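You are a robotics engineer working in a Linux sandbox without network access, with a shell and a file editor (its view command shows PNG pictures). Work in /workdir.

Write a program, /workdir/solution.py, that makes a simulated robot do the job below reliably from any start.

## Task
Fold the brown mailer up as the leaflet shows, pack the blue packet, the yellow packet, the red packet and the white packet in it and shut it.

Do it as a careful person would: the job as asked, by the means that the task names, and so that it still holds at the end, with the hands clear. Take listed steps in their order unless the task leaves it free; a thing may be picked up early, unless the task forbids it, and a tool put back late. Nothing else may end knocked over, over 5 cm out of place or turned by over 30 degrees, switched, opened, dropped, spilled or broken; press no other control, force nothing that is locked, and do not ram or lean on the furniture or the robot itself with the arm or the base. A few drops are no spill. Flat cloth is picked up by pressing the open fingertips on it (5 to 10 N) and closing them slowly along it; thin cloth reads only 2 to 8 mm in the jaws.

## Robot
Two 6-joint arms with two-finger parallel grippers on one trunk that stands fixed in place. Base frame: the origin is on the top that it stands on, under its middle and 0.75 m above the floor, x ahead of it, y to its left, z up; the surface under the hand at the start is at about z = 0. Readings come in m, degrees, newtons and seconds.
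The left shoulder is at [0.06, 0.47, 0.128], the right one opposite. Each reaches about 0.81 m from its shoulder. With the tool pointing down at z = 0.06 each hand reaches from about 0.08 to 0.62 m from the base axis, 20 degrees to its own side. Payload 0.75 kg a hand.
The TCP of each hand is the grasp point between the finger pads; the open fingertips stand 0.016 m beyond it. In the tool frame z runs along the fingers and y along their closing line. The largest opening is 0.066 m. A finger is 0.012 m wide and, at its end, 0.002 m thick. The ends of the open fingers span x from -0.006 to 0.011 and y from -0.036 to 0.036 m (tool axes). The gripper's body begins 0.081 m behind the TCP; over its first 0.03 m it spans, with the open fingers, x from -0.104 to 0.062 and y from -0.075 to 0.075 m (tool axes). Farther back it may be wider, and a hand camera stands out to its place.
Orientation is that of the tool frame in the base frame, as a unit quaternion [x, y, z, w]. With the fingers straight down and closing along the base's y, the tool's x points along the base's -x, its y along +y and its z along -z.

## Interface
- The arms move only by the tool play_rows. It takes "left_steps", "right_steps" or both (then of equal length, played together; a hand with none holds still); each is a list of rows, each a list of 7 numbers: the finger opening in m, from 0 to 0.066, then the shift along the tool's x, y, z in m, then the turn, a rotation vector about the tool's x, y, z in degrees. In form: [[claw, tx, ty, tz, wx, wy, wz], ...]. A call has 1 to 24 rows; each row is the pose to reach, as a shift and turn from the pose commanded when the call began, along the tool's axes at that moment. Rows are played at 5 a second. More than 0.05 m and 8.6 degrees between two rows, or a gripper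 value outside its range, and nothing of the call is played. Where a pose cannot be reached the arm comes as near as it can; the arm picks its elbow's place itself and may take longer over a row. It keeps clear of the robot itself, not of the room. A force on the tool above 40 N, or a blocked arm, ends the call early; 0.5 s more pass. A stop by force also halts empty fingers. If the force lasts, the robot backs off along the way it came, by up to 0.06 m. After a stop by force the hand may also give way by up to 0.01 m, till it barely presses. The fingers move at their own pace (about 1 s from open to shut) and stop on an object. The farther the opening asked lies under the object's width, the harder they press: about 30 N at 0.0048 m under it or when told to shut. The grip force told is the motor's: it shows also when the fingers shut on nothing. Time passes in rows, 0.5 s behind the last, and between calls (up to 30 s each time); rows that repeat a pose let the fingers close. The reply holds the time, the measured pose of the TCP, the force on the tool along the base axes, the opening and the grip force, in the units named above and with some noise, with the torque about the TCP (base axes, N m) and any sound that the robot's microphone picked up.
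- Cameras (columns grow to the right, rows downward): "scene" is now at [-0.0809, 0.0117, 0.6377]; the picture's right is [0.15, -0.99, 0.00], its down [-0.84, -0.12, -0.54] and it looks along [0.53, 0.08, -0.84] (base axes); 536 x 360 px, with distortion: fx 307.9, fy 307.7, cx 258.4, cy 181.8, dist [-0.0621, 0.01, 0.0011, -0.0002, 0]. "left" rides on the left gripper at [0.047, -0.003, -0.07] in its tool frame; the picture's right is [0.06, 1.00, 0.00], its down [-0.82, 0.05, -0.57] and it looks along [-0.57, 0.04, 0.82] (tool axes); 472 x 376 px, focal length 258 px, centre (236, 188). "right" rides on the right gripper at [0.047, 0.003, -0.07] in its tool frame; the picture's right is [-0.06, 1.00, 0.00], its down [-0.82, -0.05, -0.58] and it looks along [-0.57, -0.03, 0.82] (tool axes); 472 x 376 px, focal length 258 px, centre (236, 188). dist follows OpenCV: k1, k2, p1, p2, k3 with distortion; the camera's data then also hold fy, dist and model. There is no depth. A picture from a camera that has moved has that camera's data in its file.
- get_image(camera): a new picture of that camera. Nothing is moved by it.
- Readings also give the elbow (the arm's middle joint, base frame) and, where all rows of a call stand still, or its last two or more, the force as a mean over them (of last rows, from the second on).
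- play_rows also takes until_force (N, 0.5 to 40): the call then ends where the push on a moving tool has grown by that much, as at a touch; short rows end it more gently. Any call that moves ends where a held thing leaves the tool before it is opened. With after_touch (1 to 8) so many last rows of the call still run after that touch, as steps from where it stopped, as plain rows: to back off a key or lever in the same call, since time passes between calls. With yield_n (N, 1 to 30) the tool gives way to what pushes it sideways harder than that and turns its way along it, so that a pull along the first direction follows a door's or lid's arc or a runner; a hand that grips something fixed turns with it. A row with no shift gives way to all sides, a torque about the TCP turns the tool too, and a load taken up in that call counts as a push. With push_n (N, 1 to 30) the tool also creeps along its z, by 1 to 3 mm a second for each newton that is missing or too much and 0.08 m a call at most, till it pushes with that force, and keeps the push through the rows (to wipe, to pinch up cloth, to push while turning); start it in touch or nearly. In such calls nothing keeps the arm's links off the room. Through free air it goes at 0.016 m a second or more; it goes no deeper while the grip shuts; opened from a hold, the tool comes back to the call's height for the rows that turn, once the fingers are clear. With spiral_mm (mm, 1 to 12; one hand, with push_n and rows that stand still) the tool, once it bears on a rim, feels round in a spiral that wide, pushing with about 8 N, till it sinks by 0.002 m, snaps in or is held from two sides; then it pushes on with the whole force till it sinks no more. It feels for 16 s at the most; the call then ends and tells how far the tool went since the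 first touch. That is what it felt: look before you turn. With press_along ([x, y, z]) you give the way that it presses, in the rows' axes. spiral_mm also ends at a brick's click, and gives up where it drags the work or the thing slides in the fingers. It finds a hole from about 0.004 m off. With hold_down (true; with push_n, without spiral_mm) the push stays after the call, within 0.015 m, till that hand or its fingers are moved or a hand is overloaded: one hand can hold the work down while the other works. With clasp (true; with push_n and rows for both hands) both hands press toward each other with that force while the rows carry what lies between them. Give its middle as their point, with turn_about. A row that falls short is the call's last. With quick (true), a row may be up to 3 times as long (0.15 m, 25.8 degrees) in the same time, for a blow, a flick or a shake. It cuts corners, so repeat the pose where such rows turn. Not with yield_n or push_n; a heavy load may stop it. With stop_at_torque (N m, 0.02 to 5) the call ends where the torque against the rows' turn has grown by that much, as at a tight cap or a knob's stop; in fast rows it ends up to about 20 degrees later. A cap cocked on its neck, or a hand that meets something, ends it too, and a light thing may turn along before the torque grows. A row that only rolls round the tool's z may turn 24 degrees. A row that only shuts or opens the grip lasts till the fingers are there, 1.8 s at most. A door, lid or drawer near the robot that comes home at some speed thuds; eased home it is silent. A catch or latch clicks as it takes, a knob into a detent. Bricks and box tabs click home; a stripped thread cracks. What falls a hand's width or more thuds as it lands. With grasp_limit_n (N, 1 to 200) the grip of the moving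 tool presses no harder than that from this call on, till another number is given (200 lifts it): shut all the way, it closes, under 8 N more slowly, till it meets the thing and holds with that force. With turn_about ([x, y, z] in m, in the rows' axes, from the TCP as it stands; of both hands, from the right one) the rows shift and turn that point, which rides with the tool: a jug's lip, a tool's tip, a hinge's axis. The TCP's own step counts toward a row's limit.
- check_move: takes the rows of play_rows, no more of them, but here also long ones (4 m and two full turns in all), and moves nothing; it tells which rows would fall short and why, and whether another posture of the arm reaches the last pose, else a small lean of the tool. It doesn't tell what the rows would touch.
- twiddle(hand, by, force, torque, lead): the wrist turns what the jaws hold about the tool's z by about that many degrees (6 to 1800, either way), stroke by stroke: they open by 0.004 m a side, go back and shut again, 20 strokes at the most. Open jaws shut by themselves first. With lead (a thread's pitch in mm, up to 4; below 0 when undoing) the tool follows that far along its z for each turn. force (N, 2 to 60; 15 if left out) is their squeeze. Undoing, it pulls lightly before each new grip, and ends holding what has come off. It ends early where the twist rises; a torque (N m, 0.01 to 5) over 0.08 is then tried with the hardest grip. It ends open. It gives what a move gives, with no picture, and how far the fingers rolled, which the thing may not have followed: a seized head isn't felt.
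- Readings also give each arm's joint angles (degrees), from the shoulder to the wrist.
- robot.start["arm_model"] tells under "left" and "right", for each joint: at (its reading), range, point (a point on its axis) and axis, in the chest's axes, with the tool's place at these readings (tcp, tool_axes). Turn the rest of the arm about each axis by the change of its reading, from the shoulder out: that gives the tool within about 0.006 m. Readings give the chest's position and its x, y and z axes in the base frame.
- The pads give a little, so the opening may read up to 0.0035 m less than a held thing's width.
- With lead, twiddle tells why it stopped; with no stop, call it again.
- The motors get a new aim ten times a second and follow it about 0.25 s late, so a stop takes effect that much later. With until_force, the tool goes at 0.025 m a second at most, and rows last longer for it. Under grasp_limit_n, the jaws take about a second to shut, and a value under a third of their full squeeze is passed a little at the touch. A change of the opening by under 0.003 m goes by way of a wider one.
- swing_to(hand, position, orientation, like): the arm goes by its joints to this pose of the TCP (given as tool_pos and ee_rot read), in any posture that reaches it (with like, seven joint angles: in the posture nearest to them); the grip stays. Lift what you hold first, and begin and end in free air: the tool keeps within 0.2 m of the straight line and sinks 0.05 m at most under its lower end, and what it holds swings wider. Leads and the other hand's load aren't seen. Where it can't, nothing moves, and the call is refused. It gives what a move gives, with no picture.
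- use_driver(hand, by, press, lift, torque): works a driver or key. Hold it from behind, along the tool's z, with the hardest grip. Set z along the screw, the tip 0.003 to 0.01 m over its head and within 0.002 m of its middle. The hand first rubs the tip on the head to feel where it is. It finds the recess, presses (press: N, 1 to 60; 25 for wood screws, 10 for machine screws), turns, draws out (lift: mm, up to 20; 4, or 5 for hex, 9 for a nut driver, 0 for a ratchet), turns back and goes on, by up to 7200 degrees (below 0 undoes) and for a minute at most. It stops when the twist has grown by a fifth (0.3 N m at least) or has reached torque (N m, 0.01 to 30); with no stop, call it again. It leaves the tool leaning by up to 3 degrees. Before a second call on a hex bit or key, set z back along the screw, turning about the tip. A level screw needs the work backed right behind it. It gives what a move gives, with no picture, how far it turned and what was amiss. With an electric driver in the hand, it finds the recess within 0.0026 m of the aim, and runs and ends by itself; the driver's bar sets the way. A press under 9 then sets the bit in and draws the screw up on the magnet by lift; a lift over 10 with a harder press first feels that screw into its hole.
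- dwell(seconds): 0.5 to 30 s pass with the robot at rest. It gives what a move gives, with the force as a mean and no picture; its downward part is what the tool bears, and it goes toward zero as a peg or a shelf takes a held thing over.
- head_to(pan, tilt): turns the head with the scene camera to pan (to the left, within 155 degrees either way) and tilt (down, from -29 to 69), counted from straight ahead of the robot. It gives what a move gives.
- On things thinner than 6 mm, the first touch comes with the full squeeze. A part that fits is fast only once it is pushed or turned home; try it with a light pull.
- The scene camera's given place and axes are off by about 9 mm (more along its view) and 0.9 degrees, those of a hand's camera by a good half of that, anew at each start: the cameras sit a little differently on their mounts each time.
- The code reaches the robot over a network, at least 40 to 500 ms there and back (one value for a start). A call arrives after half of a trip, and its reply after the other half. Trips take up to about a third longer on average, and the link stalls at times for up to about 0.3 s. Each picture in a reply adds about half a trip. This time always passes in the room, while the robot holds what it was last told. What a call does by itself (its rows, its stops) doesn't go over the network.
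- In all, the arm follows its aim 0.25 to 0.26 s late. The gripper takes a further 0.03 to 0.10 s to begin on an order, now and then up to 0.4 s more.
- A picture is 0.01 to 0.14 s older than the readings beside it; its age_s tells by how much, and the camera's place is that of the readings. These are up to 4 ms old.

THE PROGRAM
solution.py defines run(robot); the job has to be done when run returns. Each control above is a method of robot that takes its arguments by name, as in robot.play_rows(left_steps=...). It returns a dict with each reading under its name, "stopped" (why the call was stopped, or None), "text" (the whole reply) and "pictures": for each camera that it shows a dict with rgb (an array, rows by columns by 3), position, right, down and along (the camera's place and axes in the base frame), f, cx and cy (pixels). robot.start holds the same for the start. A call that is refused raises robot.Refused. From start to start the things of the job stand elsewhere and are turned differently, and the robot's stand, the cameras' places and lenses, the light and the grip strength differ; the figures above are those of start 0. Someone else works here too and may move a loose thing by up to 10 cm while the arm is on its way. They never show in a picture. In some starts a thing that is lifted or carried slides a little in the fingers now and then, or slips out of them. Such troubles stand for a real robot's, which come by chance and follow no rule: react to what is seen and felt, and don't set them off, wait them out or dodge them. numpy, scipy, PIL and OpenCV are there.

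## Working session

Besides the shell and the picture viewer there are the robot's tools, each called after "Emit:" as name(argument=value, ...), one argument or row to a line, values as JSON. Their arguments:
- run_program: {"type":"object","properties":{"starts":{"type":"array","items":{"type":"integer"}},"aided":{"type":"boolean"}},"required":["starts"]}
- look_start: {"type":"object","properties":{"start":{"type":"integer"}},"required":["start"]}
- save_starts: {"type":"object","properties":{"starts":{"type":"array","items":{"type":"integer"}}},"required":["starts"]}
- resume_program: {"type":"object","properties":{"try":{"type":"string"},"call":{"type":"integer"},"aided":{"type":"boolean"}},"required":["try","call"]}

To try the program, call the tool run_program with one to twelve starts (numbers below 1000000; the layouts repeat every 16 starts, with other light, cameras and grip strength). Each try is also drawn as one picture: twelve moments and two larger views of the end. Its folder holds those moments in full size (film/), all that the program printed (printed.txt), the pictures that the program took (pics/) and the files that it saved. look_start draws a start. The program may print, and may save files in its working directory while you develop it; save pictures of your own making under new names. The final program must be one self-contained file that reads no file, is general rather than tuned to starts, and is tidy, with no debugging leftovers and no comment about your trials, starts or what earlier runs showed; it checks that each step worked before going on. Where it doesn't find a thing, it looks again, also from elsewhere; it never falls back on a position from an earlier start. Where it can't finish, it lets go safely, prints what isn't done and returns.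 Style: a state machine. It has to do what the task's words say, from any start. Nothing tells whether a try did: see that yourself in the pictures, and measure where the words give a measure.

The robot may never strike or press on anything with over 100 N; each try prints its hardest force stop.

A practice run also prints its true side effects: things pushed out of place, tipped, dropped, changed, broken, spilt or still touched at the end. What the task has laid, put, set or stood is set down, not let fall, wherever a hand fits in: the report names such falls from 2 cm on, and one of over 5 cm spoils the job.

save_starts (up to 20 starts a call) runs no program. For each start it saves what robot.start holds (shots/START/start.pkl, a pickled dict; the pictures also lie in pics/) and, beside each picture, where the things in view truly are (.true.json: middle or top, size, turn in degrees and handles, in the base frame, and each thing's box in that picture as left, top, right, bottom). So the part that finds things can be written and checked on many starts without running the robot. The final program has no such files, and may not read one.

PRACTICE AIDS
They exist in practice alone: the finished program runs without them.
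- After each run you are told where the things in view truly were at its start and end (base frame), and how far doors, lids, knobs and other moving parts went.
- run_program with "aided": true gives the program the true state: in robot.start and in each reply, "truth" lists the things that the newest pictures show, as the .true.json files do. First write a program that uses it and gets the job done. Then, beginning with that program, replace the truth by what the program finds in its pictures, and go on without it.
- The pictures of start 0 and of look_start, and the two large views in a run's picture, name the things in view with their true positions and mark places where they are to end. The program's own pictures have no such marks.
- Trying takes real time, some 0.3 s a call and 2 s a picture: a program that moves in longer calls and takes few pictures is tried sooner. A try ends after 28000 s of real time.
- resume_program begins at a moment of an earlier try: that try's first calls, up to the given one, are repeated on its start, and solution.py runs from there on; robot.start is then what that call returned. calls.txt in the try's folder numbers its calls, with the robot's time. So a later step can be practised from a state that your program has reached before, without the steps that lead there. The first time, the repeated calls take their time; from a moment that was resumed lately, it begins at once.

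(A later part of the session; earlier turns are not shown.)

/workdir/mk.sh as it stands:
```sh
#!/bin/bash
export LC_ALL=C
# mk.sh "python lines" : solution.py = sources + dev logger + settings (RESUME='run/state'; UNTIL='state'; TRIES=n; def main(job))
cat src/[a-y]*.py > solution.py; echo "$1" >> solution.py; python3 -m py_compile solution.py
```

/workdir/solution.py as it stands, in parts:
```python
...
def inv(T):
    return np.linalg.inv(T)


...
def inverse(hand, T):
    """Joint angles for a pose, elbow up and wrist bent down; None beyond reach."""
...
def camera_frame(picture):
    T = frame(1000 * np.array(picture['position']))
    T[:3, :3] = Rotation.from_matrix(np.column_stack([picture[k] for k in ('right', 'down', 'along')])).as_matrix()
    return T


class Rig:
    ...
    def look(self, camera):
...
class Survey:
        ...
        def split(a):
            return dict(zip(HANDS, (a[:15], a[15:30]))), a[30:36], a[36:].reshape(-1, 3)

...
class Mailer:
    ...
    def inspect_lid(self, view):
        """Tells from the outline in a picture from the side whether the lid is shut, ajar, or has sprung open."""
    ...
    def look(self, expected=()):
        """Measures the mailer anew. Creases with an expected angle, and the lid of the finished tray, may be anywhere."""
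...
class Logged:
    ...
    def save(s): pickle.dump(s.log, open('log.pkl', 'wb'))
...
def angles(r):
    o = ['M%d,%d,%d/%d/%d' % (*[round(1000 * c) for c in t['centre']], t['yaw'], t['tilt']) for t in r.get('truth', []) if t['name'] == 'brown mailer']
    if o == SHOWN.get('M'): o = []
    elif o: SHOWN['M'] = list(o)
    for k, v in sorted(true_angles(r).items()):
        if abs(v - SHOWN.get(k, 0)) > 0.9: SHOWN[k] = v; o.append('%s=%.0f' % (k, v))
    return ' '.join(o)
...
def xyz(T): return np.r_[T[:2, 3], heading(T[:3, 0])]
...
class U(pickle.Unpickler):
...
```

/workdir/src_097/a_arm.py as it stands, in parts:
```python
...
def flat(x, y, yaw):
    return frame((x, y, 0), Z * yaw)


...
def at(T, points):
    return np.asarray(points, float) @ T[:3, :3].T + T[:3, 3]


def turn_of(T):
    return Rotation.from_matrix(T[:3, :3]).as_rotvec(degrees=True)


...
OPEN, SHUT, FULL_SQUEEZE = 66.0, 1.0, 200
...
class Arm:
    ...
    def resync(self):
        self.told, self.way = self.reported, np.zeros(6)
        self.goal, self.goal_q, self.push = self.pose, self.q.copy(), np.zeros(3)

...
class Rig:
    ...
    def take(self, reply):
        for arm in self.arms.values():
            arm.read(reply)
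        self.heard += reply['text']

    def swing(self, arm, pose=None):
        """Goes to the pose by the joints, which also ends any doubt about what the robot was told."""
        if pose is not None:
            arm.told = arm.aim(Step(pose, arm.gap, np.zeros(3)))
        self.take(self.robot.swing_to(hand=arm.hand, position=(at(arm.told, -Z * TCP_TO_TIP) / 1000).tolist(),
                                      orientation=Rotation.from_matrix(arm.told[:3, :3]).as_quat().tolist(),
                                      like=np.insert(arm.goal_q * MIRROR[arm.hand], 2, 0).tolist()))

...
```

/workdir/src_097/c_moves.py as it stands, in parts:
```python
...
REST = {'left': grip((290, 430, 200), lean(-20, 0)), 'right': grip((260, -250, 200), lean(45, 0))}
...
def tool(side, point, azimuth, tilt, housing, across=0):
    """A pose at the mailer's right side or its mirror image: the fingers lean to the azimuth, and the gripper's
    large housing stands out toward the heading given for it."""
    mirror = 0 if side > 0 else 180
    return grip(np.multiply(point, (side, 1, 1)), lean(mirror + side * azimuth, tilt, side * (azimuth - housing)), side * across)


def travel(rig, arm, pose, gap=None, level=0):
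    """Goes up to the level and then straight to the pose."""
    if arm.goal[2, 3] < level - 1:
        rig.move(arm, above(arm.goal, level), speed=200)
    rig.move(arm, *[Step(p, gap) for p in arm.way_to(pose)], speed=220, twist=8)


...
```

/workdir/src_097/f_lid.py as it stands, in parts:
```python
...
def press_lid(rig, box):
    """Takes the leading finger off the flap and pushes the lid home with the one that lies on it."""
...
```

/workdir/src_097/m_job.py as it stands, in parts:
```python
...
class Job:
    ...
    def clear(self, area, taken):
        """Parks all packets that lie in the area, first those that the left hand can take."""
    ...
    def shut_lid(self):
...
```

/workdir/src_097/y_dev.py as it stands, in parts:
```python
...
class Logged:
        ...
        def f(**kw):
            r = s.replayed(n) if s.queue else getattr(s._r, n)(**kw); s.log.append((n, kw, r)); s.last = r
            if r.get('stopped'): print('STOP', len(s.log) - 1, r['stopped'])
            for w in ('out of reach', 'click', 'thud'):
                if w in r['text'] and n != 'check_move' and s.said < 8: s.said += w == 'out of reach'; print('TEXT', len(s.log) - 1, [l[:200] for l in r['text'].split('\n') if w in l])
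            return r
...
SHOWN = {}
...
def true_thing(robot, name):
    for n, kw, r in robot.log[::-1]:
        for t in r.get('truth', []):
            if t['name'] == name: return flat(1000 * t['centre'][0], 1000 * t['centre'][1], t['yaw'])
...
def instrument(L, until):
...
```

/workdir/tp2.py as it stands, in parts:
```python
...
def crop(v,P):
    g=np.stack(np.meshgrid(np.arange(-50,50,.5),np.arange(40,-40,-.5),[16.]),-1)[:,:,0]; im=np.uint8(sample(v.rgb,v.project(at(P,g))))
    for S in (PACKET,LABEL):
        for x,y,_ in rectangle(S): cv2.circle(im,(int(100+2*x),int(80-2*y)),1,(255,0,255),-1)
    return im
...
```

```bash
cd /workdir && for s in 90063 80063; do echo == $s; sed -n '/STATE fold_right_wing/,$p' runs/099_start$s/out.txt | grep -v "travel\|retire" | cut -c1-170; done; grep -n "get_image" runs/098_start90063/calls.txt | tail -36 | awk '{print $1}' | cut -d: -f2 | tr '\n' ' '
```

```text
== 90063
472 STATE fold_right_wing call 472 M242,81,2/-92/0 llw=92 row=90 rwt=92
473 LOOK recheck q0 239,83,-91 err -2.6,2.7,0.2 l=1(-1) tf=43(60) riw=95(88) liw=95(87)
475  .__init__<hold_side l e0,0,0 F-0,-2,7 w8.4 M242,80,2/-92/0 liw=89 riw=88
476 LOOK bring q0 239,82,-91 err -2.5,2.8,0.2 l=1(-1) tf=43(60) riw=95(88)
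478  .fold_wing r e-1,-1,0 F-5,-10,2 w52.8 M237,78,4/-95/1 bw=89 low=90 rlw=40
479  .fold_wing r e2,-1,-1 F-6,-10,2 w42.2 M240,79,2/-93/0 l=1 rlw=130
480  .fold_wing r e1,-1,-0 F-8,-11,6 w7.2 M243,80,3/-92/1 bw=88 l=-2 rlw=172
481  .fold_wing r e-2,0,-0 F8,8,-6 w47.9 M243,80,2/-92/0 rlw=91
484  .withdraw<release l e-1,0,0 F0,-0,-7 w40.3 low=90 lwt=91
487 LOOK fold_wing q0 240,83,-91 err -2.1,3.4,0.7 l=2(-1) tf=42(60) riw=95(88)
487 STATE shut_lid call 487 M243,80,2/-92/0 llw=92 rlw=91 row=90 rwt=92
488 LOOK shut_lid q0 240,83,-91 err -2.1,3.4,0.7 l=2(-1) tf=42(60) riw=95(88)
490  .back_up r e-3,-1,-0 F-8,-9,3 w0.0 tf=60
491  .back_up r e-1,0,1 F12,11,-6 w0.0 
492 LOOK shut_lid q0 240,83,-91 err -2.1,3.4,0.7 bw=86(88) l=2(-1) tf=42(60) riw=95(88)
495  .tuck_flap l e-1,-1,1 F8,-12,4 w44.5 
496  .tuck_flap l e-3,0,1 F6,-9,7 w44.5 r e-1,-0,3 F7,7,-4 w0.0 l=3 tf=77
497  .tuck_flap l e1,0,3 F5,-10,6 w44.1 r e0,-0,3 F10,10,-4 w0.0 bw=90 l=14 tf=87
498  .tuck_flap l e2,1,4 F2,-11,5 w44.1 r e-0,0,2 F12,10,-4 w0.0 bw=91 l=27 tf=92
499  .tuck_flap l e2,0,3 F-1,1,8 w44.5 r e-0,0,2 F7,7,-4 w0.0 l=40 tf=102
500  .tuck_flap l e0,0,2 F-3,-1,8 w44.5 r e-0,0,2 F5,5,0 w0.0 l=52 tf=108
501  .tuck_flap l e0,-1,1 F-2,-2,6 w44.5 r e-0,0,2 F5,3,1 w0.0 l=60 tf=110
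502  .tuck_flap l e3,1,1 F-1,-1,4 w42.9 r e-1,0,3 F5,4,-4 w0.0 M243,81,2/-92/0 l=70 tf=112
503  .press_lid l e3,-1,1 F-2,10,0 w66.1 M242,81,2/-92/0 l=78 tf=97
504  .press_lid l e1,1,-1 F-1,0,8 w66.1 M241,81,2/-93/0 l=91 lfe=90 tf=89
505  .press_lid l e1,-0,1 F1,-2,-7 w65.7 
506  .shut_lid r e-0,-0,0 F11,9,-5 w0.0 M240,80,2/-93/0 lwt=90
510 INSPECT lid 90
The mailer is folded, packed and shut.
END M240,80,2/-93/0 bw=91 lwt=90 rbe=90 row=90 rwt=91 b 43,32,0 y -33,34,180 r 44,-19,179 w -39,-20,-1
== 80063
471 STATE fold_right_wing call 471 M237,82,2/-92/0 llw=91 row=90 rwt=94
472 LOOK recheck q0 234,84,-91 err -2.2,2.9,0.2 bw=86(90) l=7(1) rwt=85(94) riw=95(86) lwt=85(92) liw=95(87)
474  .__init__<hold_side l e0,1,-0 F-0,-1,7 w8.5 M237,81,2/-92/0 liw=88
475 LOOK bring q0 234,84,-91 err -2.2,3.5,0.2 bw=86(90) l=7(1) rwt=85(94) riw=95(86) lwt=85(92) liw=95(88)
477  .fold_wing r e3,-0,-2 F-4,-10,2 w53.4 M232,79,2/-95/0 rbe=90 rlw=36
478  .fold_wing r e2,-1,-2 F-6,-10,2 w41.6 M234,81,2/-93/0 rlw=129
479  .fold_wing r e0,0,-3 F-9,-12,4 w7.6 M239,82,2/-92/0 rlw=172
480  .fold_wing r e1,1,-0 F5,8,-6 w48.3 M239,82,2/-91/0 rlw=91
483  .withdraw<release l e2,-2,-2 F-0,-1,-7 w40.5 lwt=91
486 LOOK fold_wing q0 236,85,-91 err -3.0,3.4,0.6 bw=86(91) l=6(-1) rwt=85(94) riw=95(86)
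486 STATE shut_lid call 486 M239,82,2/-92/0 llw=90 lwt=91 rlw=91 rwt=94
487 LOOK shut_lid q0 236,85,-91 err -2.9,3.4,0.6 bw=86(91) l=6(-1) rwt=85(94) riw=95(86)
489  .back_up r e-1,1,-0 F-9,-9,3 w0.0 tf=59
490  .back_up r e1,-0,2 F13,11,-4 w0.0 
491 LOOK shut_lid q0 236,85,-91 err -2.9,3.4,0.7 bw=86(91) l=6(-1) rwt=85(94) riw=95(86)
494  .tuck_flap l e-0,-0,2 F6,-11,4 w44.4 l=-0 tf=61
495  .tuck_flap l e-3,1,1 F6,-10,5 w44.4 r e1,-0,4 F11,11,-5 w0.0 l=3 tf=83
496  .tuck_flap l e1,1,1 F5,-11,6 w44.2 r e2,-0,4 F10,10,-4 w0.0 l=11 tf=91
497  .tuck_flap l e3,1,1 F2,-10,6 w44.2 r e0,-0,2 F12,11,-5 w0.0 l=25 tf=98
498  .tuck_flap l e5,1,1 F-1,-1,8 w44.9 r e-0,0,2 F10,7,-4 w0.0 l=32 tf=108
499  .tuck_flap l e3,0,2 F-1,-1,8 w45.1 r e-0,0,1 F0,-0,0 w0.0 l=45 tf=110
500  .tuck_flap l e2,1,2 F-2,-2,7 w45.1 r e-0,0,1 F1,-1,-4 w0.0 l=56
501  .tuck_flap l e5,2,-1 F-0,5,2 w44.4 r e-1,1,2 F2,-0,-4 w0.0 l=71 tf=112
502  .press_lid l e5,0,0 F-1,8,1 w66.0 M238,82,2/-92/0 l=78 tf=97
503  .press_lid l e2,2,-1 F-2,6,7 w66.0 M237,82,2/-92/0 l=91 lfe=90 tf=89
504  .press_lid l e-2,1,1 F0,-1,-6 w66.0 
505  .shut_lid r e1,1,-0 F10,8,-4 w0.0 M236,81,2/-93/0
509 INSPECT lid 90
The mailer is folded, packed and shut.
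END M236,81,2/-93/0 bw=91 lwt=91 rbe=90 row=90 rwt=94 b 42,33,0 y -35,32,180 r 41,-19,180 w -39,-21,-1
416 419 433 434 435 438 449 450 453 465 474 477 488 489 493 514 517 519 523 537 540 542 546 555 558 560 564 573 576 578 582 591 594 596 600 609 
```

```bash
cd /workdir && sed -n '/^class Survey/,$p' src/bb_view.py; sed -n '/^class View/,/def project/p' src/bb_view.py; grep -n -A9 "^def view_side" src/d_fold.py
```

```text
class Survey:
    """Fits the arms' joint offsets, the cameras' mounts and colour balance and the blank's places to all pictures of it."""

    def __init__(self, rig):
        self.rig, self.places, self.sightings, self.fingers = rig, [], [], {}

    @property
    def place(self):
        return flat(*self.places[-1])

    def new_place(self, place):
        self.places.append(np.array([*place[:2, 3], heading(place[:3, 0])]))

    def add(self, view, search=0):
        match = match_outline(view, self.place, search)
        if match:
            self.sightings.append((view, len(self.places) - 1, match))
            card = np.median(sample(view.picture['rgb'], match.pixels - 6 * match.normals), 0)
            self.rig.gains[view.picture['name']] = CARD_COLOUR / card
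        return match is not None

    def count(self, arm):
        return sum(view.arm is arm for view, _, _ in self.sightings)

    def solve(self):
        rig = self.rig

        def split(a):
            return dict(zip(HANDS, (a[:15], a[15:30]))), a[30:36], a[36:].reshape(-1, 3)

        def errors(a):
            arms, head, places = split(a)
            mounts = {h: rig.arms[h].mount @ frame(v[9:12], v[12:]) for h, v in arms.items()}
            parts = [misfit(view, match, mounts[h]) for h, (view, match) in self.fingers.items()]
            for view, k, match in self.sightings:
                if view.arm:
                    h = view.arm.hand
                    camera = frame(arms[h][6:9]) @ forward(h, view.q + arms[h][:6]) @ mounts[h]
                else:
                    camera = camera_frame(view.picture) @ frame(head[:3], head[3:])
                parts.append(misfit(view, match, inv(flat(*places[k])) @ camera))
            e = np.concatenate(parts)
            return np.r_[e / (1 + e * e / 4) ** .25 / 3,
                         arms['left'] / ARM_SPREAD, arms['right'] / ARM_SPREAD, head / HEAD_SPREAD]

        start = np.concatenate([np.r_[arm.offsets, arm.shift, arm.mount_error] for arm in rig.arms.values()]
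                               + [rig.head_error] + self.places)
        fit = least_squares(errors, start, method='lm', max_nfev=15 * len(start))
        arms, rig.head_error, places = split(fit.x)
        self.places = list(places)
        for h, values in arms.items():
            rig.arms[h].calibrate(values)
        return 3 * np.median(np.abs(fit.fun))
class View:
    """A picture, the frame of its camera, and which of its pixels show card and which the mat."""

    def __init__(self, picture, camera, arm=None):
        self.picture, self.camera, self.arm = picture, camera, arm
        self.q = arm.q.copy() if arm else None
        self.rgb = np.float32(picture['rgb'] * picture['gain'])
        r, g, b = cv2.GaussianBlur(self.rgb, (0, 0), 1.0).transpose(2, 0, 1)
        self.card = np.float32((r > g) & (g > 1.1 * b) & (r > 50) & (r < 1.6 * g) & (b > 0.35 * r) & (r > 1.3 * b))
        self.mat = np.float32((g > 1.3 * r + 3) & (g > 0.85 * b))
        self.pale = np.float32((b > 95) & (r < 1.25 * b))

    def project(self, points, camera=None):
173:def view_side(rig, box, side, height):
174-    """A picture of one side of the mailer from close by."""
175-    arm = hand_at(rig, side)
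176-    travel(rig, arm, box @ tool(side, (160 + height / 3, 10, height), 195, 15, 195), OPEN, 100)
177-    return rig.look(arm.hand)
178-
179-
180-def side_scoop(box, side, u, z, tilt):
181-    return box @ tool(side, (u, -4, z), 180, tilt, 90, -OPEN / 2)
182-
```

```bash
cd /workdir && cat > re98.py <<'E'
import sys,json,glob,pickle,numpy as np
from PIL import Image
import solution as S
from solution import *
def pic(run,n):
    p=json.load(open(f'runs/{run}/pics/{n}.json')); p['rgb']=np.array(Image.open(f'runs/{run}/pics/{n}.png').convert('RGB')); return p
class Fake:
    Refused=KeyError
    def __init__(s,run): s.run=run; s.n=None
    def get_image(s,camera): return {'pictures':{camera:pic(s.run,s.n)}}
def load(st,run):
    u=U(open(f'runs/{st}.st','rb')); u.robot=Fake(run); job,call=u.load(); return job,u.robot
def hand_view(job,F,n):
    F.n=n; h=n.split('_')[1]; a=job.rig.arms[h]
    a.q=inverse(h,camera_frame(pic(F.run,n))@inv(a.mount)); return job.rig.look(h)
if __name__=='__main__':
    job,F=load('099_start90063/fold_right_wing','098_start90063'); m=job.mailer
    def lk(n,e=()):
        F.n=n; m.look(e); print(n,xyz(m.box),{k:round(m.angles[k]) for k in ('lid','flap',('wing',1),('wing',-1))})
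    lk('501_scene',{'flap':57}); lk('510_scene',{('wing',1):0}); lk('513_scene'); lk('524_scene',{('wing',1):90}); lk('525_scene'); lk('529_scene')
    m.angles.update(lid=90,flap=88)
    for a,b,c,d in (('550_left','553_left','555_scene','559_scene'),('573_left','576_left','578_scene','582_scene')):
        for n in (a,b): m.inspect_lid(hand_view(job,F,n)); print(n,m.angles['lid'])
        lk(c); lk(d); m.angles.update(lid=90,flap=88)
E
python3 re98.py; python3 - <<'E'
from PIL import Image, ImageEnhance
def g(r,n,k=1.7): return ImageEnhance.Brightness(Image.open(f'/workdir/runs/098_start{r}/pics/{n}.png').convert('RGB')).enhance(k)
im=Image.new('RGB',(1560,1100))
for i,n in enumerate(['553_left','573_left']):
    im.paste(g(90063,n,2.5).crop((160,80,340,205)).resize((780,540),Image.BICUBIC),(780*(i%2),0))
for i,n in enumerate(['559_scene','578_scene']):
    im.paste(g(90063,n).crop((235,140,365,230)).resize((780,540),Image.BICUBIC),(780*(i%2),550))
im.save('/workdir/v/a.png')
E
```

```text
501_scene [237.2  81.8 -91.6] {'lid': 5, 'flap': 58, ('wing', 1): 1, ('wing', -1): 90}
510_scene [237.1  81.8 -91.6] {'lid': 5, 'flap': 58, ('wing', 1): 4, ('wing', -1): 90}
513_scene [237.3  81.1 -91.5] {'lid': 5, 'flap': 57, ('wing', 1): 4, ('wing', -1): 91}
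524_scene [240.2  82.4 -90.3] {'lid': 6, 'flap': 57, ('wing', 1): 91, ('wing', -1): 90}
525_scene [240.3  82.4 -90.3] {'lid': 6, 'flap': 57, ('wing', 1): 91, ('wing', -1): 90}
529_scene [240.3  82.4 -90.3] {'lid': 6, 'flap': 57, ('wing', 1): 90, ('wing', -1): 90}
550_left 44
553_left 44
555_scene [236.3  81.2 -90.9] {'lid': 53, 'flap': 54, ('wing', 1): 90, ('wing', -1): 89}
559_scene [236.4  81.1 -91. ] {'lid': 53, 'flap': 54, ('wing', 1): 90, ('wing', -1): 88}
573_left 80
576_left 80
578_scene [233.3  81.1 -93.2] {'lid': 72, 'flap': 95, ('wing', 1): 90, ('wing', -1): 88}
582_scene [233.4  81.1 -93.1] {'lid': 72, 'flap': 95, ('wing', 1): 89, ('wing', -1): 88}
```

View /workdir/v/a.png

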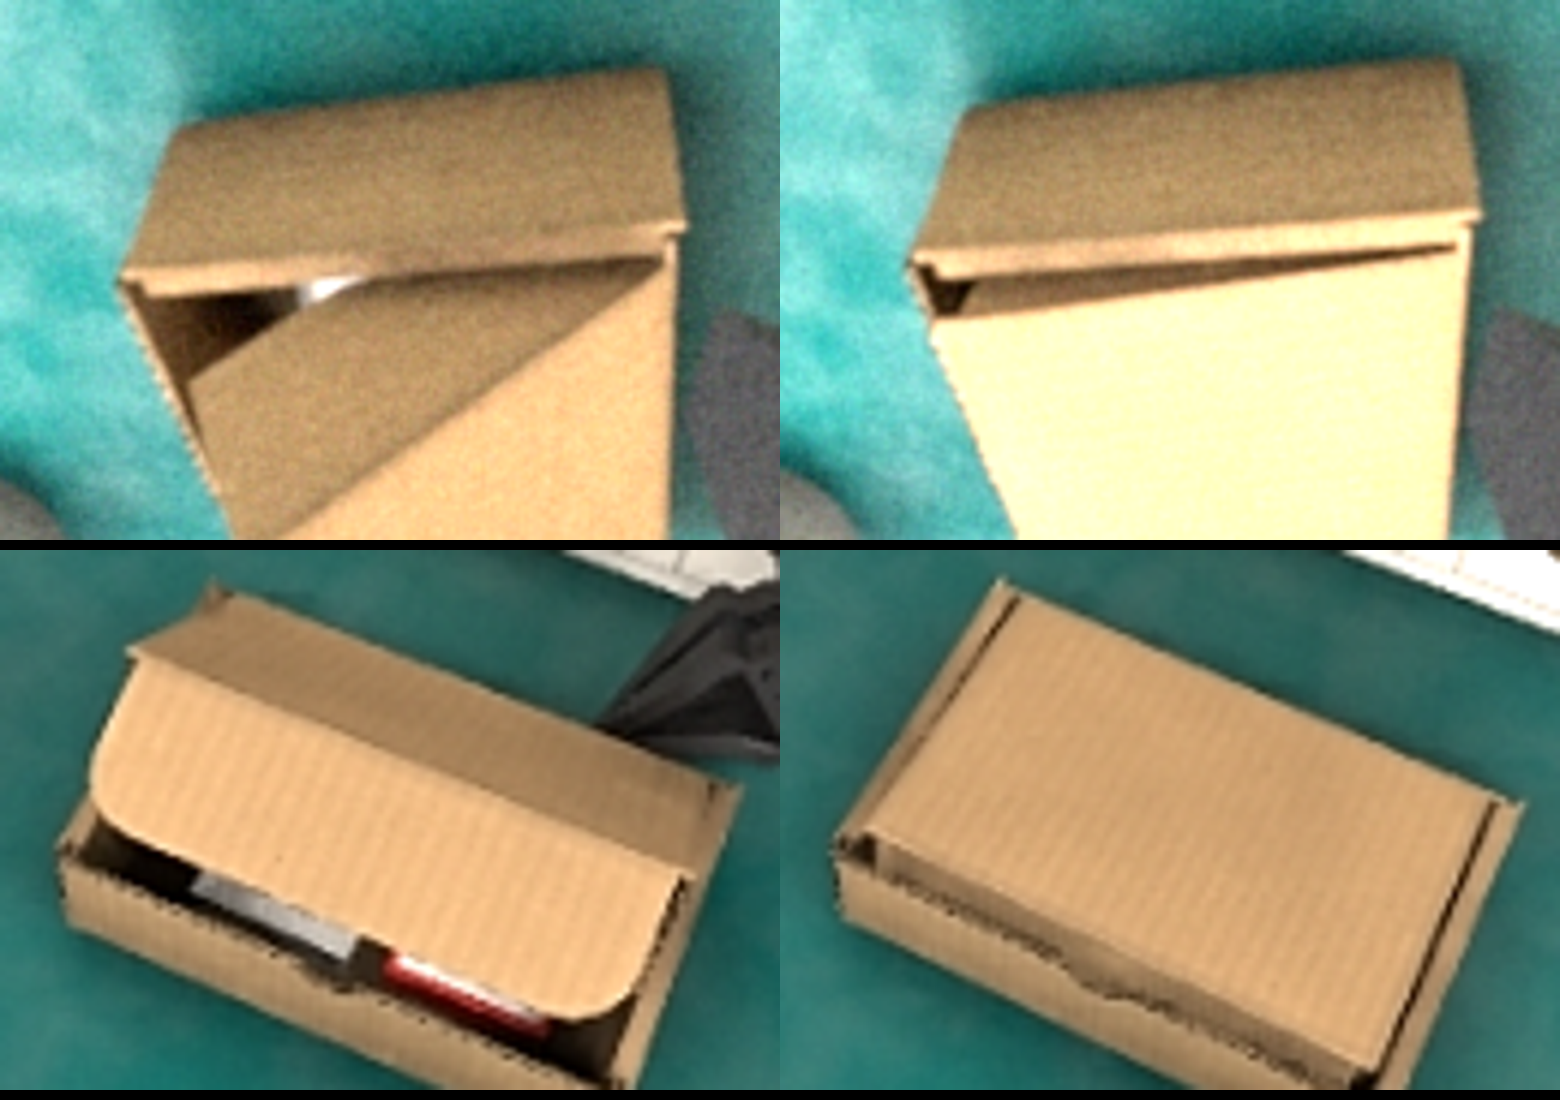

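```bash
cd /workdir && python3 - <<'E'
import pickle
L=pickle.load(open('runs/099_start90063/log.pkl','rb'))
for i in range(492,len(L)):
    n,kw,r=L[i]; print(i,n,list(r.get('pictures',{})),[t['name'][0] for t in r.get('truth',[]) if 'packet' in t['name']],len(r.get('truth',[])), r.get('left_grip_force'), r.get('left_grip_width'))
E
grep -l "left the tool" runs/*/out.txt | while read f; do sed -n '/STATE shut_lid/,$p' $f | grep -H --label=$f -A4 "left the tool" | cut -c1-200; done | head -50
```

```text
492 get_image ['scene'] ['b', 'y', 'r', 'w'] 16 None None
493 play_rows [] ['b', 'y', 'r', 'w'] 16 0.2 0.0403
494 play_rows [] ['b', 'y', 'r', 'w'] 16 0.2 0.0445
495 play_rows [] ['b', 'y', 'r', 'w'] 16 0.1 0.0445
496 play_rows [] ['b', 'y', 'r', 'w'] 16 0.1 0.0445
497 play_rows [] ['b', 'y', 'r', 'w'] 16 0.0 0.0441
498 play_rows [] ['b', 'y', 'r', 'w'] 16 0.1 0.0441
499 play_rows [] ['b', 'y', 'r', 'w'] 16 0.1 0.0445
500 play_rows [] ['b', 'y', 'r', 'w'] 16 0.2 0.0445
501 play_rows [] ['b', 'y', 'r', 'w'] 16 0.4 0.0445
502 play_rows [] ['b', 'y', 'r', 'w'] 16 2.4 0.0429
503 play_rows [] ['b', 'y', 'r', 'w'] 16 0.5 0.0661
504 play_rows [] ['b', 'y', 'r', 'w'] 16 0.6 0.0661
505 play_rows [] ['b', 'y', 'r', 'w'] 16 0.0 0.0657
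506 play_rows [] ['b', 'y', 'r', 'w'] 16 0.0 0.0657
507 play_rows [] ['b', 'y', 'r', 'w'] 16 0.0 0.0657
508 play_rows [] ['b', 'y', 'r', 'w'] 16 0.0 0.0657
509 play_rows [] ['b', 'y', 'r', 'w'] 16 0.1 0.0657
510 get_image ['left'] ['b', 'y', 'r', 'w'] 16 None None
511 play_rows [] ['b', 'y', 'r', 'w'] 16 0.1 0.0657
runs/091_start136/out.txt:STOP 552 stopped in row 6 (left hand): the held thing left the tool; the commanded pose is now the measured one
runs/091_start136/out.txt-555  .press_lid l e3,0,0 F-2,9,3 w66.0 M234,82,2/-93/0 l=78 tf=97
runs/091_start136/out.txt-556  .press_lid l e1,2,-1 F0,2,8 w66.0 M233,82,2/-93/0 l=91 tf=89
runs/091_start136/out.txt-557  .press_lid l e-1,-0,0 F0,-1,-8 w66.0 
runs/091_start136/out.txt-558  .shut_lid r e1,1,0 F10,8,-4 w0.0 M232,81,2/-94/0
```

```bash
cd /workdir && cat > ex/p98.py <<'E'
def run(robot):
    L = Logged(robot); sys.stdout = open('out.txt', 'w', buffering=1); instrument(L, None)
    try:
        u = U(open('/workdir/runs/099_start90063/shut_lid.st', 'rb')); u.robot = L; job, call = u.load(); rig = job.rig
        def dump():
            r = L.get_image(camera='scene'); B = true_thing(L, 'brown mailer'); SHOWN.clear(); print(angles(r))
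            for t in r['truth']:
                if 'packet' in t['name']: print(t['name'], at(inv(B), 1000 * np.array(t['centre'])), t['yaw'], t['tilt'])
        print(robot.start['text'][:300]); dump()
        rig.take(L.dwell(seconds=0.5))
        for arm in rig.arms.values(): arm.resync(); arm.gap = min(arm.width, OPEN)
        probe(job, dump)
    except Exception as e: print('EXC', repr(e), [(f.name, f.lineno) for f in traceback.extract_tb(e.__traceback__)][1:])
    finally: L.save()
def probe(job, dump):
    rig, m = job.rig, job.mailer
    for arm in rig.arms.values(): rig.swing(arm, arm.pose)
    travel(rig, rig.left, REST['left']); dump()
    m.angles.update(lid=80, flap=95); box = m.look()
    travel(rig, rig.left, box @ tool(-1, (0, -50, 160), 180, 20, 180), 44)
    press_lid(rig, box); dump()
E
./mk.sh "$(cat ex/p98.py)"
```

```text
(no output)
```

Emit:
resume_program(
  try="098_start90063",
  call=537,
  aided=true,
)

```text
start 90063: the program ran to its end; ended at 1260 s after 12 calls; force stops 0; side effects: none; picture: runs/100_start90063/film.png
truly, at the start (base frame, m): brown mailer middle [0.113, 0.271, 0.002], turned -114.0 degrees; blue packet middle [0.507, 0.444, 0.008], turned 68.0 degrees; brown mailer inside top [0.117, 0.269, 0.003], turned -114.0 degrees; yellow packet middle [0.285, -0.062, 0.008], turned 77.0 degrees; red packet middle [0.463, 0.311, 0.008], turned 150.0 degrees; white packet middle [0.357, 0.074, 0.011], turned -104.0 degrees; brown mailer right lid wing middle [0.242, 0.08, 0.002], turned to 0.0 degrees (shut 90.0, open 0.0); brown mailer left back ear middle [0.257, 0.354, 0.002], turned to 0.0 degrees (shut 90.0, open 0.0); brown mailer left lid wing middle [0.342, 0.3, 0.002], turned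 to 0.0 degrees (shut 90.0, open 0.0); brown mailer tuck flap middle [0.375, 0.152, 0.002], turned to -0.0 degrees (shut 90.0, open 0.0); brown mailer right back ear middle [0.146, 0.108, 0.002], turned to 0.0 degrees (shut 90.0, open 0.0); leaflet middle [0.525, -0.052, 0.133], turned -92.0 degrees; brown mailer lid middle [0.291, 0.191, 0.002], turned to -0.0 degrees (shut 90.0, open 0.0); brown mailer left wall top middle [0.186, 0.43, 0.002], turned to 0.0 degrees (shut 90.0, open 0.0); brown mailer left inner wall middle [0.2, 0.462, 0.002], turned to 0.0 degrees (shut 90.0, open 0.0); wide steel spring middle [0.2, -0.185, 0.01], turned -70.0 degrees
truly, at the end (base frame, m): brown mailer front wall middle [0.167, 0.082, 0.033], turned to 85.1 degrees (shut 90.0, open 0.0); brown mailer lid middle [0.236, 0.078, 0.062], turned to 90.8 degrees (shut 90.0, open 0.0); brown mailer tuck flap middle [0.172, 0.082, 0.032], turned to 88.7 degrees (shut 90.0, open 0.0); brown mailer left wall top middle [0.242, 0.183, 0.064], turned to 92.4 degrees (shut 90.0, open 0.0); brown mailer right wall top middle [0.23, -0.027, 0.064], turned to 91.7 degrees (shut 90.0, open 0.0); brown mailer left lid wing middle [0.241, 0.175, 0.039], turned to 90.5 degrees (shut 90.0, open 0.0); brown mailer right inner wall middle [0.23, -0.023, 0.033], turned to 87.6 degrees (shut 90.0, open 0.0); brown mailer left outer wall middle [0.242, 0.187, 0.033], turned to 89.6 degrees (shut 90.0, open 0.0); brown mailer right outer wall middle [0.23, -0.03, 0.033], turned to 89.6 degrees (shut 90.0, open 0.0); brown mailer back wall middle [0.302, 0.074, 0.033], turned to 91.2 degrees (shut 90.0, open 0.0); white neck cover middle [0.275, -0.21, 0.007], turned -78.0 degrees; wide steel spring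 middle [0.2, -0.185, 0.01], turned -70.0 degrees; black grip pad middle [0.195, -0.255, 0.004], turned -105.0 degrees; large grey hook middle [0.301, -0.326, 0.005], turned -10.0 degrees; blue hanger jaw middle [0.074, -0.243, 0.012], turned -96.0 degrees; white hanger lever middle [0.094, -0.166, 0.004], turned -85.0 degrees
truly, parts that move: brown mailer right lid wing turns from 90 (shut) to 0 (open) degrees: 0 at the start, 0 to 172 on the way, 90.8 at the end; brown mailer left back ear turns from 90 (shut) to 0 (open) degrees: 0 at the start, -1.2 to 171.8 on the way, 89.6 at the end; brown mailer left lid wing turns from 90 (shut) to 0 (open) degrees: 0 at the start, 0 to 172 on the way, 90.5 at the end; brown mailer tuck flap turns from 90 (shut) to 0 (open) degrees: -0 at the start, -1.8 to 119.2 on the way, 88.7 at the end; brown mailer right back ear turns from 90 (shut) to 0 (open) degrees: 0 at the start, -33.7 to 163.9 on the way, 89.6 at the end; brown mailer lid turns from 90 (shut) to 0 (open) degrees: -0 at the start, -2.6 to 90.8 on the way, 90.8 at the end; brown mailer left wall top turns from 90 (shut) to 0 (open) degrees: 0 at the start, 0 to 96.3 on the way, 92.4 at the end; brown mailer left inner wall turns from 90 (shut) to 0 (open) degrees: 0 at the start, 0 to 109 on the way, 86.9 at the end
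```

```bash
cd /workdir && cat runs/100_*/out.txt | grep -v travel
```

```text
taken
l=83 liw=87 llw=90 low=90 lwt=92 rlw=91 row=90 rwt=92
yellow packet [-31.7  32.4  11. ] 87.0 0
white packet [-35.  -19.9  11. ] -94.0 0
liw=87 llw=90 low=90 lwt=92 riw=88 rlw=91 row=90 rwt=92
yellow packet [-31.7  32.4  11. ] 87.0 0
white packet [-35.  -19.9  11. ] -94.0 0
7 LOOK probe q0 233,81,-93 err -2.7,3.1,-0.1 bw=86(91) l=72(83) riw=95(88) lwt=85(92) liw=95(87)
9  .press_lid l e0,-0,-1 F-3,7,0 w66.1 
10  .press_lid l e1,1,-0 F-1,1,8 w66.1 l=91 tf=89
11  .press_lid l e-0,0,0 F1,-0,-6 w66.1 
bw=91 fw=85 l=91 llw=90 low=90 lwt=92 riw=88 rlw=91 row=90 rwt=92 tf=89
yellow packet [-31.7  32.4  11. ] 87.0 0
white packet [-35.  -19.9  11. ] -94.0 0
```

```bash
cd /workdir && cat > t1.py <<'E'
from re98 import *
job,F=load('099_start90063/fold_right_wing','098_start90063'); m=job.mailer
for n,b in (('550_left',(240.3,82.4,-90.3)),('573_left',(236.4,81.1,-91)),('591_left',(233.4,81.1,-93.1))):
    hand_view(job,F,n); G=flat(*b)@tool(-1,(160+200/3,10,200),195,15,195); P=job.rig.left.pose
    print(n,(P-G)[:3,3],turn_of(inv(G)@P))
F.run='099_start90063'; n=sorted(glob.glob('runs/099_start90063/pics/*left.png'))[-1].split('/')[-1][:-4]
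hand_view(job,F,n); G=flat(240,83,-91)@tool(-1,(160+200/3,10,200),195,15,195); P=job.rig.left.pose
print(n,(P-G)[:3,3],turn_of(inv(G)@P))
import pickle
from collections import Counter
C=Counter()
for f in sorted(glob.glob('runs/0[89]*/log.pkl')):
    try: L=pickle.load(open(f,'rb'))
    except Exception: continue
    for i,(n,kw,r) in enumerate(L):
        if n=='swing_to':
            C[str(r['stopped'])]+=1
            if r['stopped']: print(f,i,r['stopped'])
print(C)
E
python3 t1.py; grep -h "STOP" runs/0[789]*/out.txt | cut -d' ' -f3- | sed 's/[0-9]\+/N/g' | sort | uniq -c | sort -rn; sed -n 500,510p runs/098_start90063/calls.txt
```

```text
550_left [13.5 -8.2 10.5] [ 5.1 -2.2 -0.4]
573_left [12.6 -7.2 11.7] [ 4.9 -2.2 -0.4]
591_left [14.  -7.9 11.5] [ 5.1 -2.4 -0.2]
545_left [ 1.5 -0.5 -0.1] [-0.1  0.   0.3]
Counter({'None': 16})
     14 stopped in row N (left hand): the force on the tool passed its limit at N N (the readings are from after the stop); the commanded pose is now the measured one
      7 stopped in row N (left hand): the held thing left the tool; the commanded pose is now the measured one
      4 stopped in row N (right hand): the force on the tool passed its limit at N N (the readings are from after the stop); the commanded pose is now the measured one
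      3 stopped (right hand): the arm was blocked (hand on something outside); the commanded pose is now the measured one
      2 stopped (left hand): the held thing left the tool; the commanded pose is now the measured one
      2 stopped (left hand): the force on the tool passed its limit at N N (the readings are from after the stop); the commanded pose is now the measured one
500 1163.3 s play_rows
501 1164.8 s play_rows
502 1166.5 s play_rows
503 1167.5 s play_rows
504 1168.5 s swing_to
505 1169.5 s swing_to
506 1170.5 s play_rows
507 1173.3 s play_rows
508 1175.5 s play_rows
509 1176.8 s play_rows
510 1178.8 s play_rows
```

```bash
cd /workdir && grep -B3 -A4 "STOP.*stopped (left hand): the held" runs/0[6789]*/out.txt | cut -c1-190; sed -n 551,556p runs/091_start136/calls.txt; grep -H -A2 "in row.*left the tool" runs/0[89]*/out.txt | cut -c1-150; python3 - <<'E'
import glob,re,numpy as np
E=[]
for f in glob.glob('/workdir/runs/09[1269]*/out.txt'):
    for l in open(f):
        m=re.match(r'\d+  \.(travel\S*) [lr] e(-?\d+),(-?\d+),(-?\d+)',l)
        if m: E.append((np.linalg.norm([int(x) for x in m.groups()[1:]]),m[1],f[14:-8],l.split()[0]))
E.sort(); print(len(E),np.percentile([e[0] for e in E],[50,90,99,99.9])); print(E[-15:])
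E
```

```text
runs/070_start8/out.txt-43  .travel<pick l e0,-3,-2 F-7,8,-1 w66.1 
runs/070_start8/out.txt-45  .travel<pick l e1,-1,-2 F1,-1,5 w66.1 
runs/070_start8/out.txt-STOP 46 stopped in row 9 (left hand): the held thing left the tool; the commanded pose is now the measured one
runs/070_start8/out.txt:STOP 47 stopped (left hand): the held thing left the tool; the commanded pose is now the measured one
runs/070_start8/out.txt-49  .pick l e2,-2,1 F2,-2,1 w41.2 
runs/070_start8/out.txt-50  .carry<pick l e2,-0,3 F9,-11,-2 w41.2 
runs/070_start8/out.txt-51  .travel<park l e1,2,1 F-10,1,0 w41.2 
runs/070_start8/out.txt-52  .carry<put l e2,1,1 F2,-1,5 w41.2 
--
runs/091_start130/out.txt-158  .hover<get_under_ear r e-2,0,-2 F2,2,4 w66.0 M118,196,2/-70/0
runs/091_start130/out.txt-159  .get_under_ear l e-1,1,-0 F1,-2,-9 w41.0 r e-2,0,-3 F2,2,5 w66.0 M118,197,13/-71/3
runs/091_start130/out.txt-STOP 160 stopped in row 1 (left hand): the held thing left the tool; the commanded pose is now the measured one
runs/091_start130/out.txt:STOP 161 stopped (left hand): the held thing left the tool; the commanded pose is now the measured one
runs/091_start130/out.txt-162  .get_under_ear r e-3,1,-1 F-6,-10,2 w66.0 M118,201,5/-70/2 rbe=7
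runs/091_start130/out.txt-STOP 163 stopped in row 6 (left hand): the force on the tool passed its limit at 46 N (the readings are from after the stop); the commanded pose is now the measured
runs/091_start130/out.txt-165  .bear l e-0,-0,0 F1,1,1 w37.6 M118,202,2/-70/0 rbe=12
runs/091_start130/out.txt-raise back wall: stopped in row 6 (left hand): the force on the tool passed its limit at 46 N (the readings are from after the stop); the commanded pose is now the 
551 1411.5 s play_rows
552 1413.3 s play_rows
553 1414.5 s swing_to
554 1415.3 s swing_to
555 1416.9 s play_rows
556 1419.0 s play_rows
runs/080_start2/out.txt:STOP 112 stopped in row 1 (left hand): the held thing left the tool; the commanded pose is now the measured one
runs/080_start2/out.txt-115  .release l e-0,-1,1 F-1,-0,-7 w54.2 M117,200,2/-72/0
runs/080_start2/out.txt-116  .travel<spread_blank l e-1,-1,0 F-1,-2,-7 w54.2 
--
runs/089_start43/out.txt:STOP 77 stopped in row 9 (left hand): the held thing left the tool; the commanded pose is now the measured one
runs/089_start43/out.txt-79  .slide l e4,1,0 F-1,12,7 w38.0 M142,208,2/-79/0
runs/089_start43/out.txt-80  .release l e-0,-0,1 F0,-0,-8 w54.0 
--
runs/091_start130/out.txt:STOP 160 stopped in row 1 (left hand): the held thing left the tool; the commanded pose is now the measured one
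runs/091_start130/out.txt-STOP 161 stopped (left hand): the held thing left the tool; the commanded pose is now the measured one
runs/091_start130/out.txt-162  .get_under_ear r e-3,1,-1 F-6,-10,2 w66.0 M118,201,5/-70/2 rbe=7
--
runs/091_start136/out.txt:STOP 552 stopped in row 6 (left hand): the held thing left the tool; the commanded pose is now the measured one
runs/091_start136/out.txt-555  .press_lid l e3,0,0 F-2,9,3 w66.0 M234,82,2/-93/0 l=78 tf=97
runs/091_start136/out.txt-556  .press_lid l e1,2,-1 F0,2,8 w66.0 M233,82,2/-93/0 l=91 tf=89
--
runs/091_start137/out.txt:STOP 158 stopped in row 1 (left hand): the held thing left the tool; the commanded pose is now the measured one
runs/091_start137/out.txt-160  .get_under_ear r e-2,-0,-1 F-7,-12,1 w65.9 
runs/091_start137/out.txt-161  .bear l e0,-0,1 F-3,3,13 w38.5 
--
runs/091_start140/out.txt:STOP 77 stopped in row 7 (left hand): the held thing left the tool; the commanded pose is now the measured one
runs/091_start140/out.txt-80  .slide l e-2,0,-1 F-2,6,5 w38.4 M112,242,2/-80/0
runs/091_start140/out.txt-81  .release l e0,0,0 F0,-0,-8 w54.5 
3121 [1.41421356 2.82842712 4.24264069 5.46617828]
[(np.float64(4.69041575982343), 'travel<retire', '096_start5029', '364'), (np.float64(4.898979485566356), 'travel<hover', '099_start80063', '464'), (np.float64(4.898979485566356), 'travel<pick', '096_start6044', '56'), (np.float64(5.0), 'travel<locate_packets', '096_start4021', '399'), (np.float64(5.0990195135927845), 'travel<pick', '096_start5029', '56'), (np.float64(5.0990195135927845), 'travel<put', '099_start80063', '63'), (np.float64(5.0990195135927845), 'travel<retire', '096_start4021', '431'), (np.float64(5.196152422706632), 'travel<pick', '096_start5029', '371'), (np.float64(5.385164807134504), 'travel<hover', '099_start80063',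 '285'), (np.float64(5.385164807134504), 'travel<put', '096_start4021', '414'), (np.float64(5.385164807134504), 'travel<tuck_flap', '096_start4021', '514'), (np.float64(5.477225575051661), 'travel<hover', '091_start130', '354'), (np.float64(5.744562646538029), 'travel<pick', '096_start4021', '374'), (np.float64(5.744562646538029), 'travel<retire', '091_start130', '172'), (np.float64(6.324555320336759), 'travel<pick', '091_start141', '429')]
```

```bash
cd /workdir && python3 - <<'E'
import pickle
L=pickle.load(open('runs/099_start90063/log.pkl','rb'))
for i in range(493,507): n,kw,r=L[i]; print(i,n,len(kw.get('left_steps',kw.get('right_steps',[]))),round(r['time_s']-L[i-1][2]['time_s'],1) if 'time_s' in L[i-1][2] else '')
L=pickle.load(open('runs/091_start136/log.pkl','rb'))
for i in range(551,556): n,kw,r=L[i]; print(i,n,len(kw.get('left_steps',[])),r['time_s'],r['left_tool_pos'],r['left_grip_width'],r['left_grip_force'],repr(r['text'][:150]))
E
cat > ex/p98b.py <<'E'
def probe(job, dump):
    L = job.robot
    print(L.start['stopped'], L.start['left_tool_pos'], L.start['left_ee_rot'], L.start['left_grip_width'], L.start['left_grip_force'], L.start['right_tool_pos'])
    r = L.last; print(r['stopped'], r['left_tool_pos'], r['left_ee_rot'], r['left_grip_width'], r['left_grip_force'], r['right_tool_pos'])
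    job.rig.swing(job.rig.right, job.rig.right.pose); dump()
E
./mk.sh "$(cat ex/p98.py ex/p98b.py)"
```

```text
493 play_rows 2 
494 play_rows 12 3.2
495 play_rows 2 1.2
496 play_rows 2 1.1
497 play_rows 4 1.6
498 play_rows 4 1.6
499 play_rows 3 1.4
500 play_rows 3 1.4
501 play_rows 2 1.2
502 play_rows 3 1.9
503 play_rows 10 2.9
504 play_rows 7 2.2
505 play_rows 3 1.3
506 play_rows 5 1.8Traceback (most recent call last):
  File "<stdin>", line 4, in <module>
FileNotFoundError: [Errno 2] No such file or directory: 'runs/091_start136/log.pkl'
```

Emit:
resume_program(
  try="098_start90063",
  call=504,
  aided=true,
)

```text
start 90063: the program ran to its end; ended at 1172 s after 4 calls; force stops 0; side effects: sample box back is still touched; sample box lid is still touched; sample box flap is still touched; picture: runs/101_start90063/film.png
truly, at the start (base frame, m): brown mailer middle [0.113, 0.271, 0.002], turned -114.0 degrees; blue packet middle [0.507, 0.444, 0.008], turned 68.0 degrees; brown mailer inside top [0.117, 0.269, 0.003], turned -114.0 degrees; yellow packet middle [0.285, -0.062, 0.008], turned 77.0 degrees; red packet middle [0.463, 0.311, 0.008], turned 150.0 degrees; white packet middle [0.357, 0.074, 0.011], turned -104.0 degrees; brown mailer right lid wing middle [0.242, 0.08, 0.002], turned to 0.0 degrees (shut 90.0, open 0.0); brown mailer left back ear middle [0.257, 0.354, 0.002], turned to 0.0 degrees (shut 90.0, open 0.0); brown mailer left lid wing middle [0.342, 0.3, 0.002], turned to 0.0 degrees (shut 90.0, open 0.0); brown mailer tuck flap middle [0.375, 0.152, 0.002], turned to -0.0 degrees (shut 90.0, open 0.0); brown mailer right back ear middle [0.146, 0.108, 0.002], turned to 0.0 degrees (shut 90.0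, open 0.0); leaflet middle [0.525, -0.052, 0.133], turned -92.0 degrees; brown mailer lid middle [0.291, 0.191, 0.002], turned to -0.0 degrees (shut 90.0, open 0.0); brown mailer left wall top middle [0.186, 0.43, 0.002], turned to 0.0 degrees (shut 90.0, open 0.0); brown mailer left inner wall middle [0.2, 0.462, 0.002], turned to 0.0 degrees (shut 90.0, open 0.0); wide steel spring middle [0.2, -0.185, 0.01], turned -70.0 degrees
truly, at the end (base frame, m): brown mailer middle [0.243, 0.079, 0.002], turned -91.0 degrees; blue packet middle [0.276, 0.036, 0.011], turned -90.0 degrees; red packet middle [0.224, 0.034, 0.011], turned 90.0 degrees; brown mailer tuck flap middle [0.191, 0.08, 0.101], turned to 110.3 degrees (shut 90.0, open 0.0); brown mailer lid middle [0.252, 0.079, 0.097], turned to 59.2 degrees (shut 90.0, open 0.0); brown mailer back wall middle [0.309, 0.079, 0.033], turned to 91.2 degrees (shut 90.0, open 0.0); brown mailer front wall middle [0.174, 0.08, 0.033], turned to 85.3 degrees (shut 90.0, open 0.0); brown mailer right wall top middle [0.242, -0.026, 0.064], turned to 91.7 degrees (shut 90.0, open 0.0); brown mailer right inner wall middle [0.242, -0.022, 0.033], turned to 87.6 degrees (shut 90.0, open 0.0); brown mailer right lid wing middle [0.238, -0.017, 0.077], turned to 90.9 degrees (shut 90.0, open 0.0); brown mailer right outer wall middle [0.242, -0.029, 0.033], turned to 89.6 degrees (shut 90.0, open 0.0); brown mailer left lid wing middle [0.24, 0.176, 0.077], turned to 90.6 degrees (shut 90.0, open 0.0); brown mailer left wall top middle [0.244, 0.185, 0.064], turned to 92.5 degrees (shut 90.0, open 0.0); brown mailer left back ear middle [0.28, 0.184, 0.031], turned to 89.6 degrees (shut 90.0, open 0.0); leaflet middle [0.525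, -0.052, 0.133], turned -92.0 degrees; white neck cover middle [0.275, -0.21, 0.007], turned -78.0 degrees
truly, parts that move: brown mailer right lid wing turns from 90 (shut) to 0 (open) degrees: 0 at the start, 0 to 172 on the way, 90.9 at the end; brown mailer left back ear turns from 90 (shut) to 0 (open) degrees: 0 at the start, -1.2 to 171.8 on the way, 89.6 at the end; brown mailer left lid wing turns from 90 (shut) to 0 (open) degrees: 0 at the start, 0 to 172 on the way, 90.6 at the end; brown mailer tuck flap turns from 90 (shut) to 0 (open) degrees: -0 at the start, -1.8 to 119.2 on the way, 110.3 at the end; brown mailer right back ear turns from 90 (shut) to 0 (open) degrees: 0 at the start, -33.7 to 163.9 on the way, 89.6 at the end; brown mailer lid turns from 90 (shut) to 0 (open) degrees: -0 at the start, -2.6 to 59.2 on the way, 59.2 at the end; brown mailer left wall top turns from 90 (shut) to 0 (open) degrees: 0 at the start, 0 to 96.3 on the way, 92.5 at the end; brown mailer left inner wall turns from 90 (shut) to 0 (open) degrees: 0 at the start, 0 to 109 on the way, 86.9 at the end
```

```bash
cd /workdir && cat runs/101_*/out.txt | grep -v travel
```

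```text
time_s: 1168.5
left_tool_pos: [0.1898, 0.0868, 0.1107]
left_ee_rot: [0.694, 0.624, 0.117, 0.339]
left_force: [-0.3, 0.3, 1.3]
left_wrist_torque: [-0.12, 0.26, -0.18]
left_grip_width: 0.0441
left_grip_force: 1.3
left_joint angles: [87.7, 1.8, 0.0, 122.0, -53.4, 45.4, 27.0]
left_elbow: [0.0629, 0.401,
M243,79,2/-91/0 bw=91 fw=85 l=59 lbe=90 llw=91 lwt=92 riw=88 rlw=91 row=90 rwt=92 tf=111
blue packet [42.4 33.7 11. ] -90.0 0
yellow packet [-32.6  32.4  11. ] 90.0 0
red packet [ 45.3 -18.2  11. ] 90.0 0
white packet [-34.6 -20.6  11. ] -91.0 0
stopped (left hand): the held thing left the tool; the commanded pose is now the measured one [0.1898, 0.0868, 0.1107] [0.694, 0.624, 0.117, 0.339] 0.0441 1.3 [0.3205, 0.0182, 0.0602]
None [0.1897, 0.0868, 0.1108] [0.694, 0.624, 0.117, 0.339] 0.0441 1.1 [0.3205, 0.0183, 0.0603]
M243,79,2/-91/0 bw=91 fw=85 l=59 lbe=90 llw=91 lwt=92 riw=88 rlw=91 row=90 rwt=92 tf=110
blue packet [42.4 33.7 11. ] -90.0 0
yellow packet [-32.6  32.4  11. ] 90.0 0
red packet [ 45.3 -18.2  11. ] 90.0 0
white packet [-34.6 -20.6  11. ] -91.0 0
```

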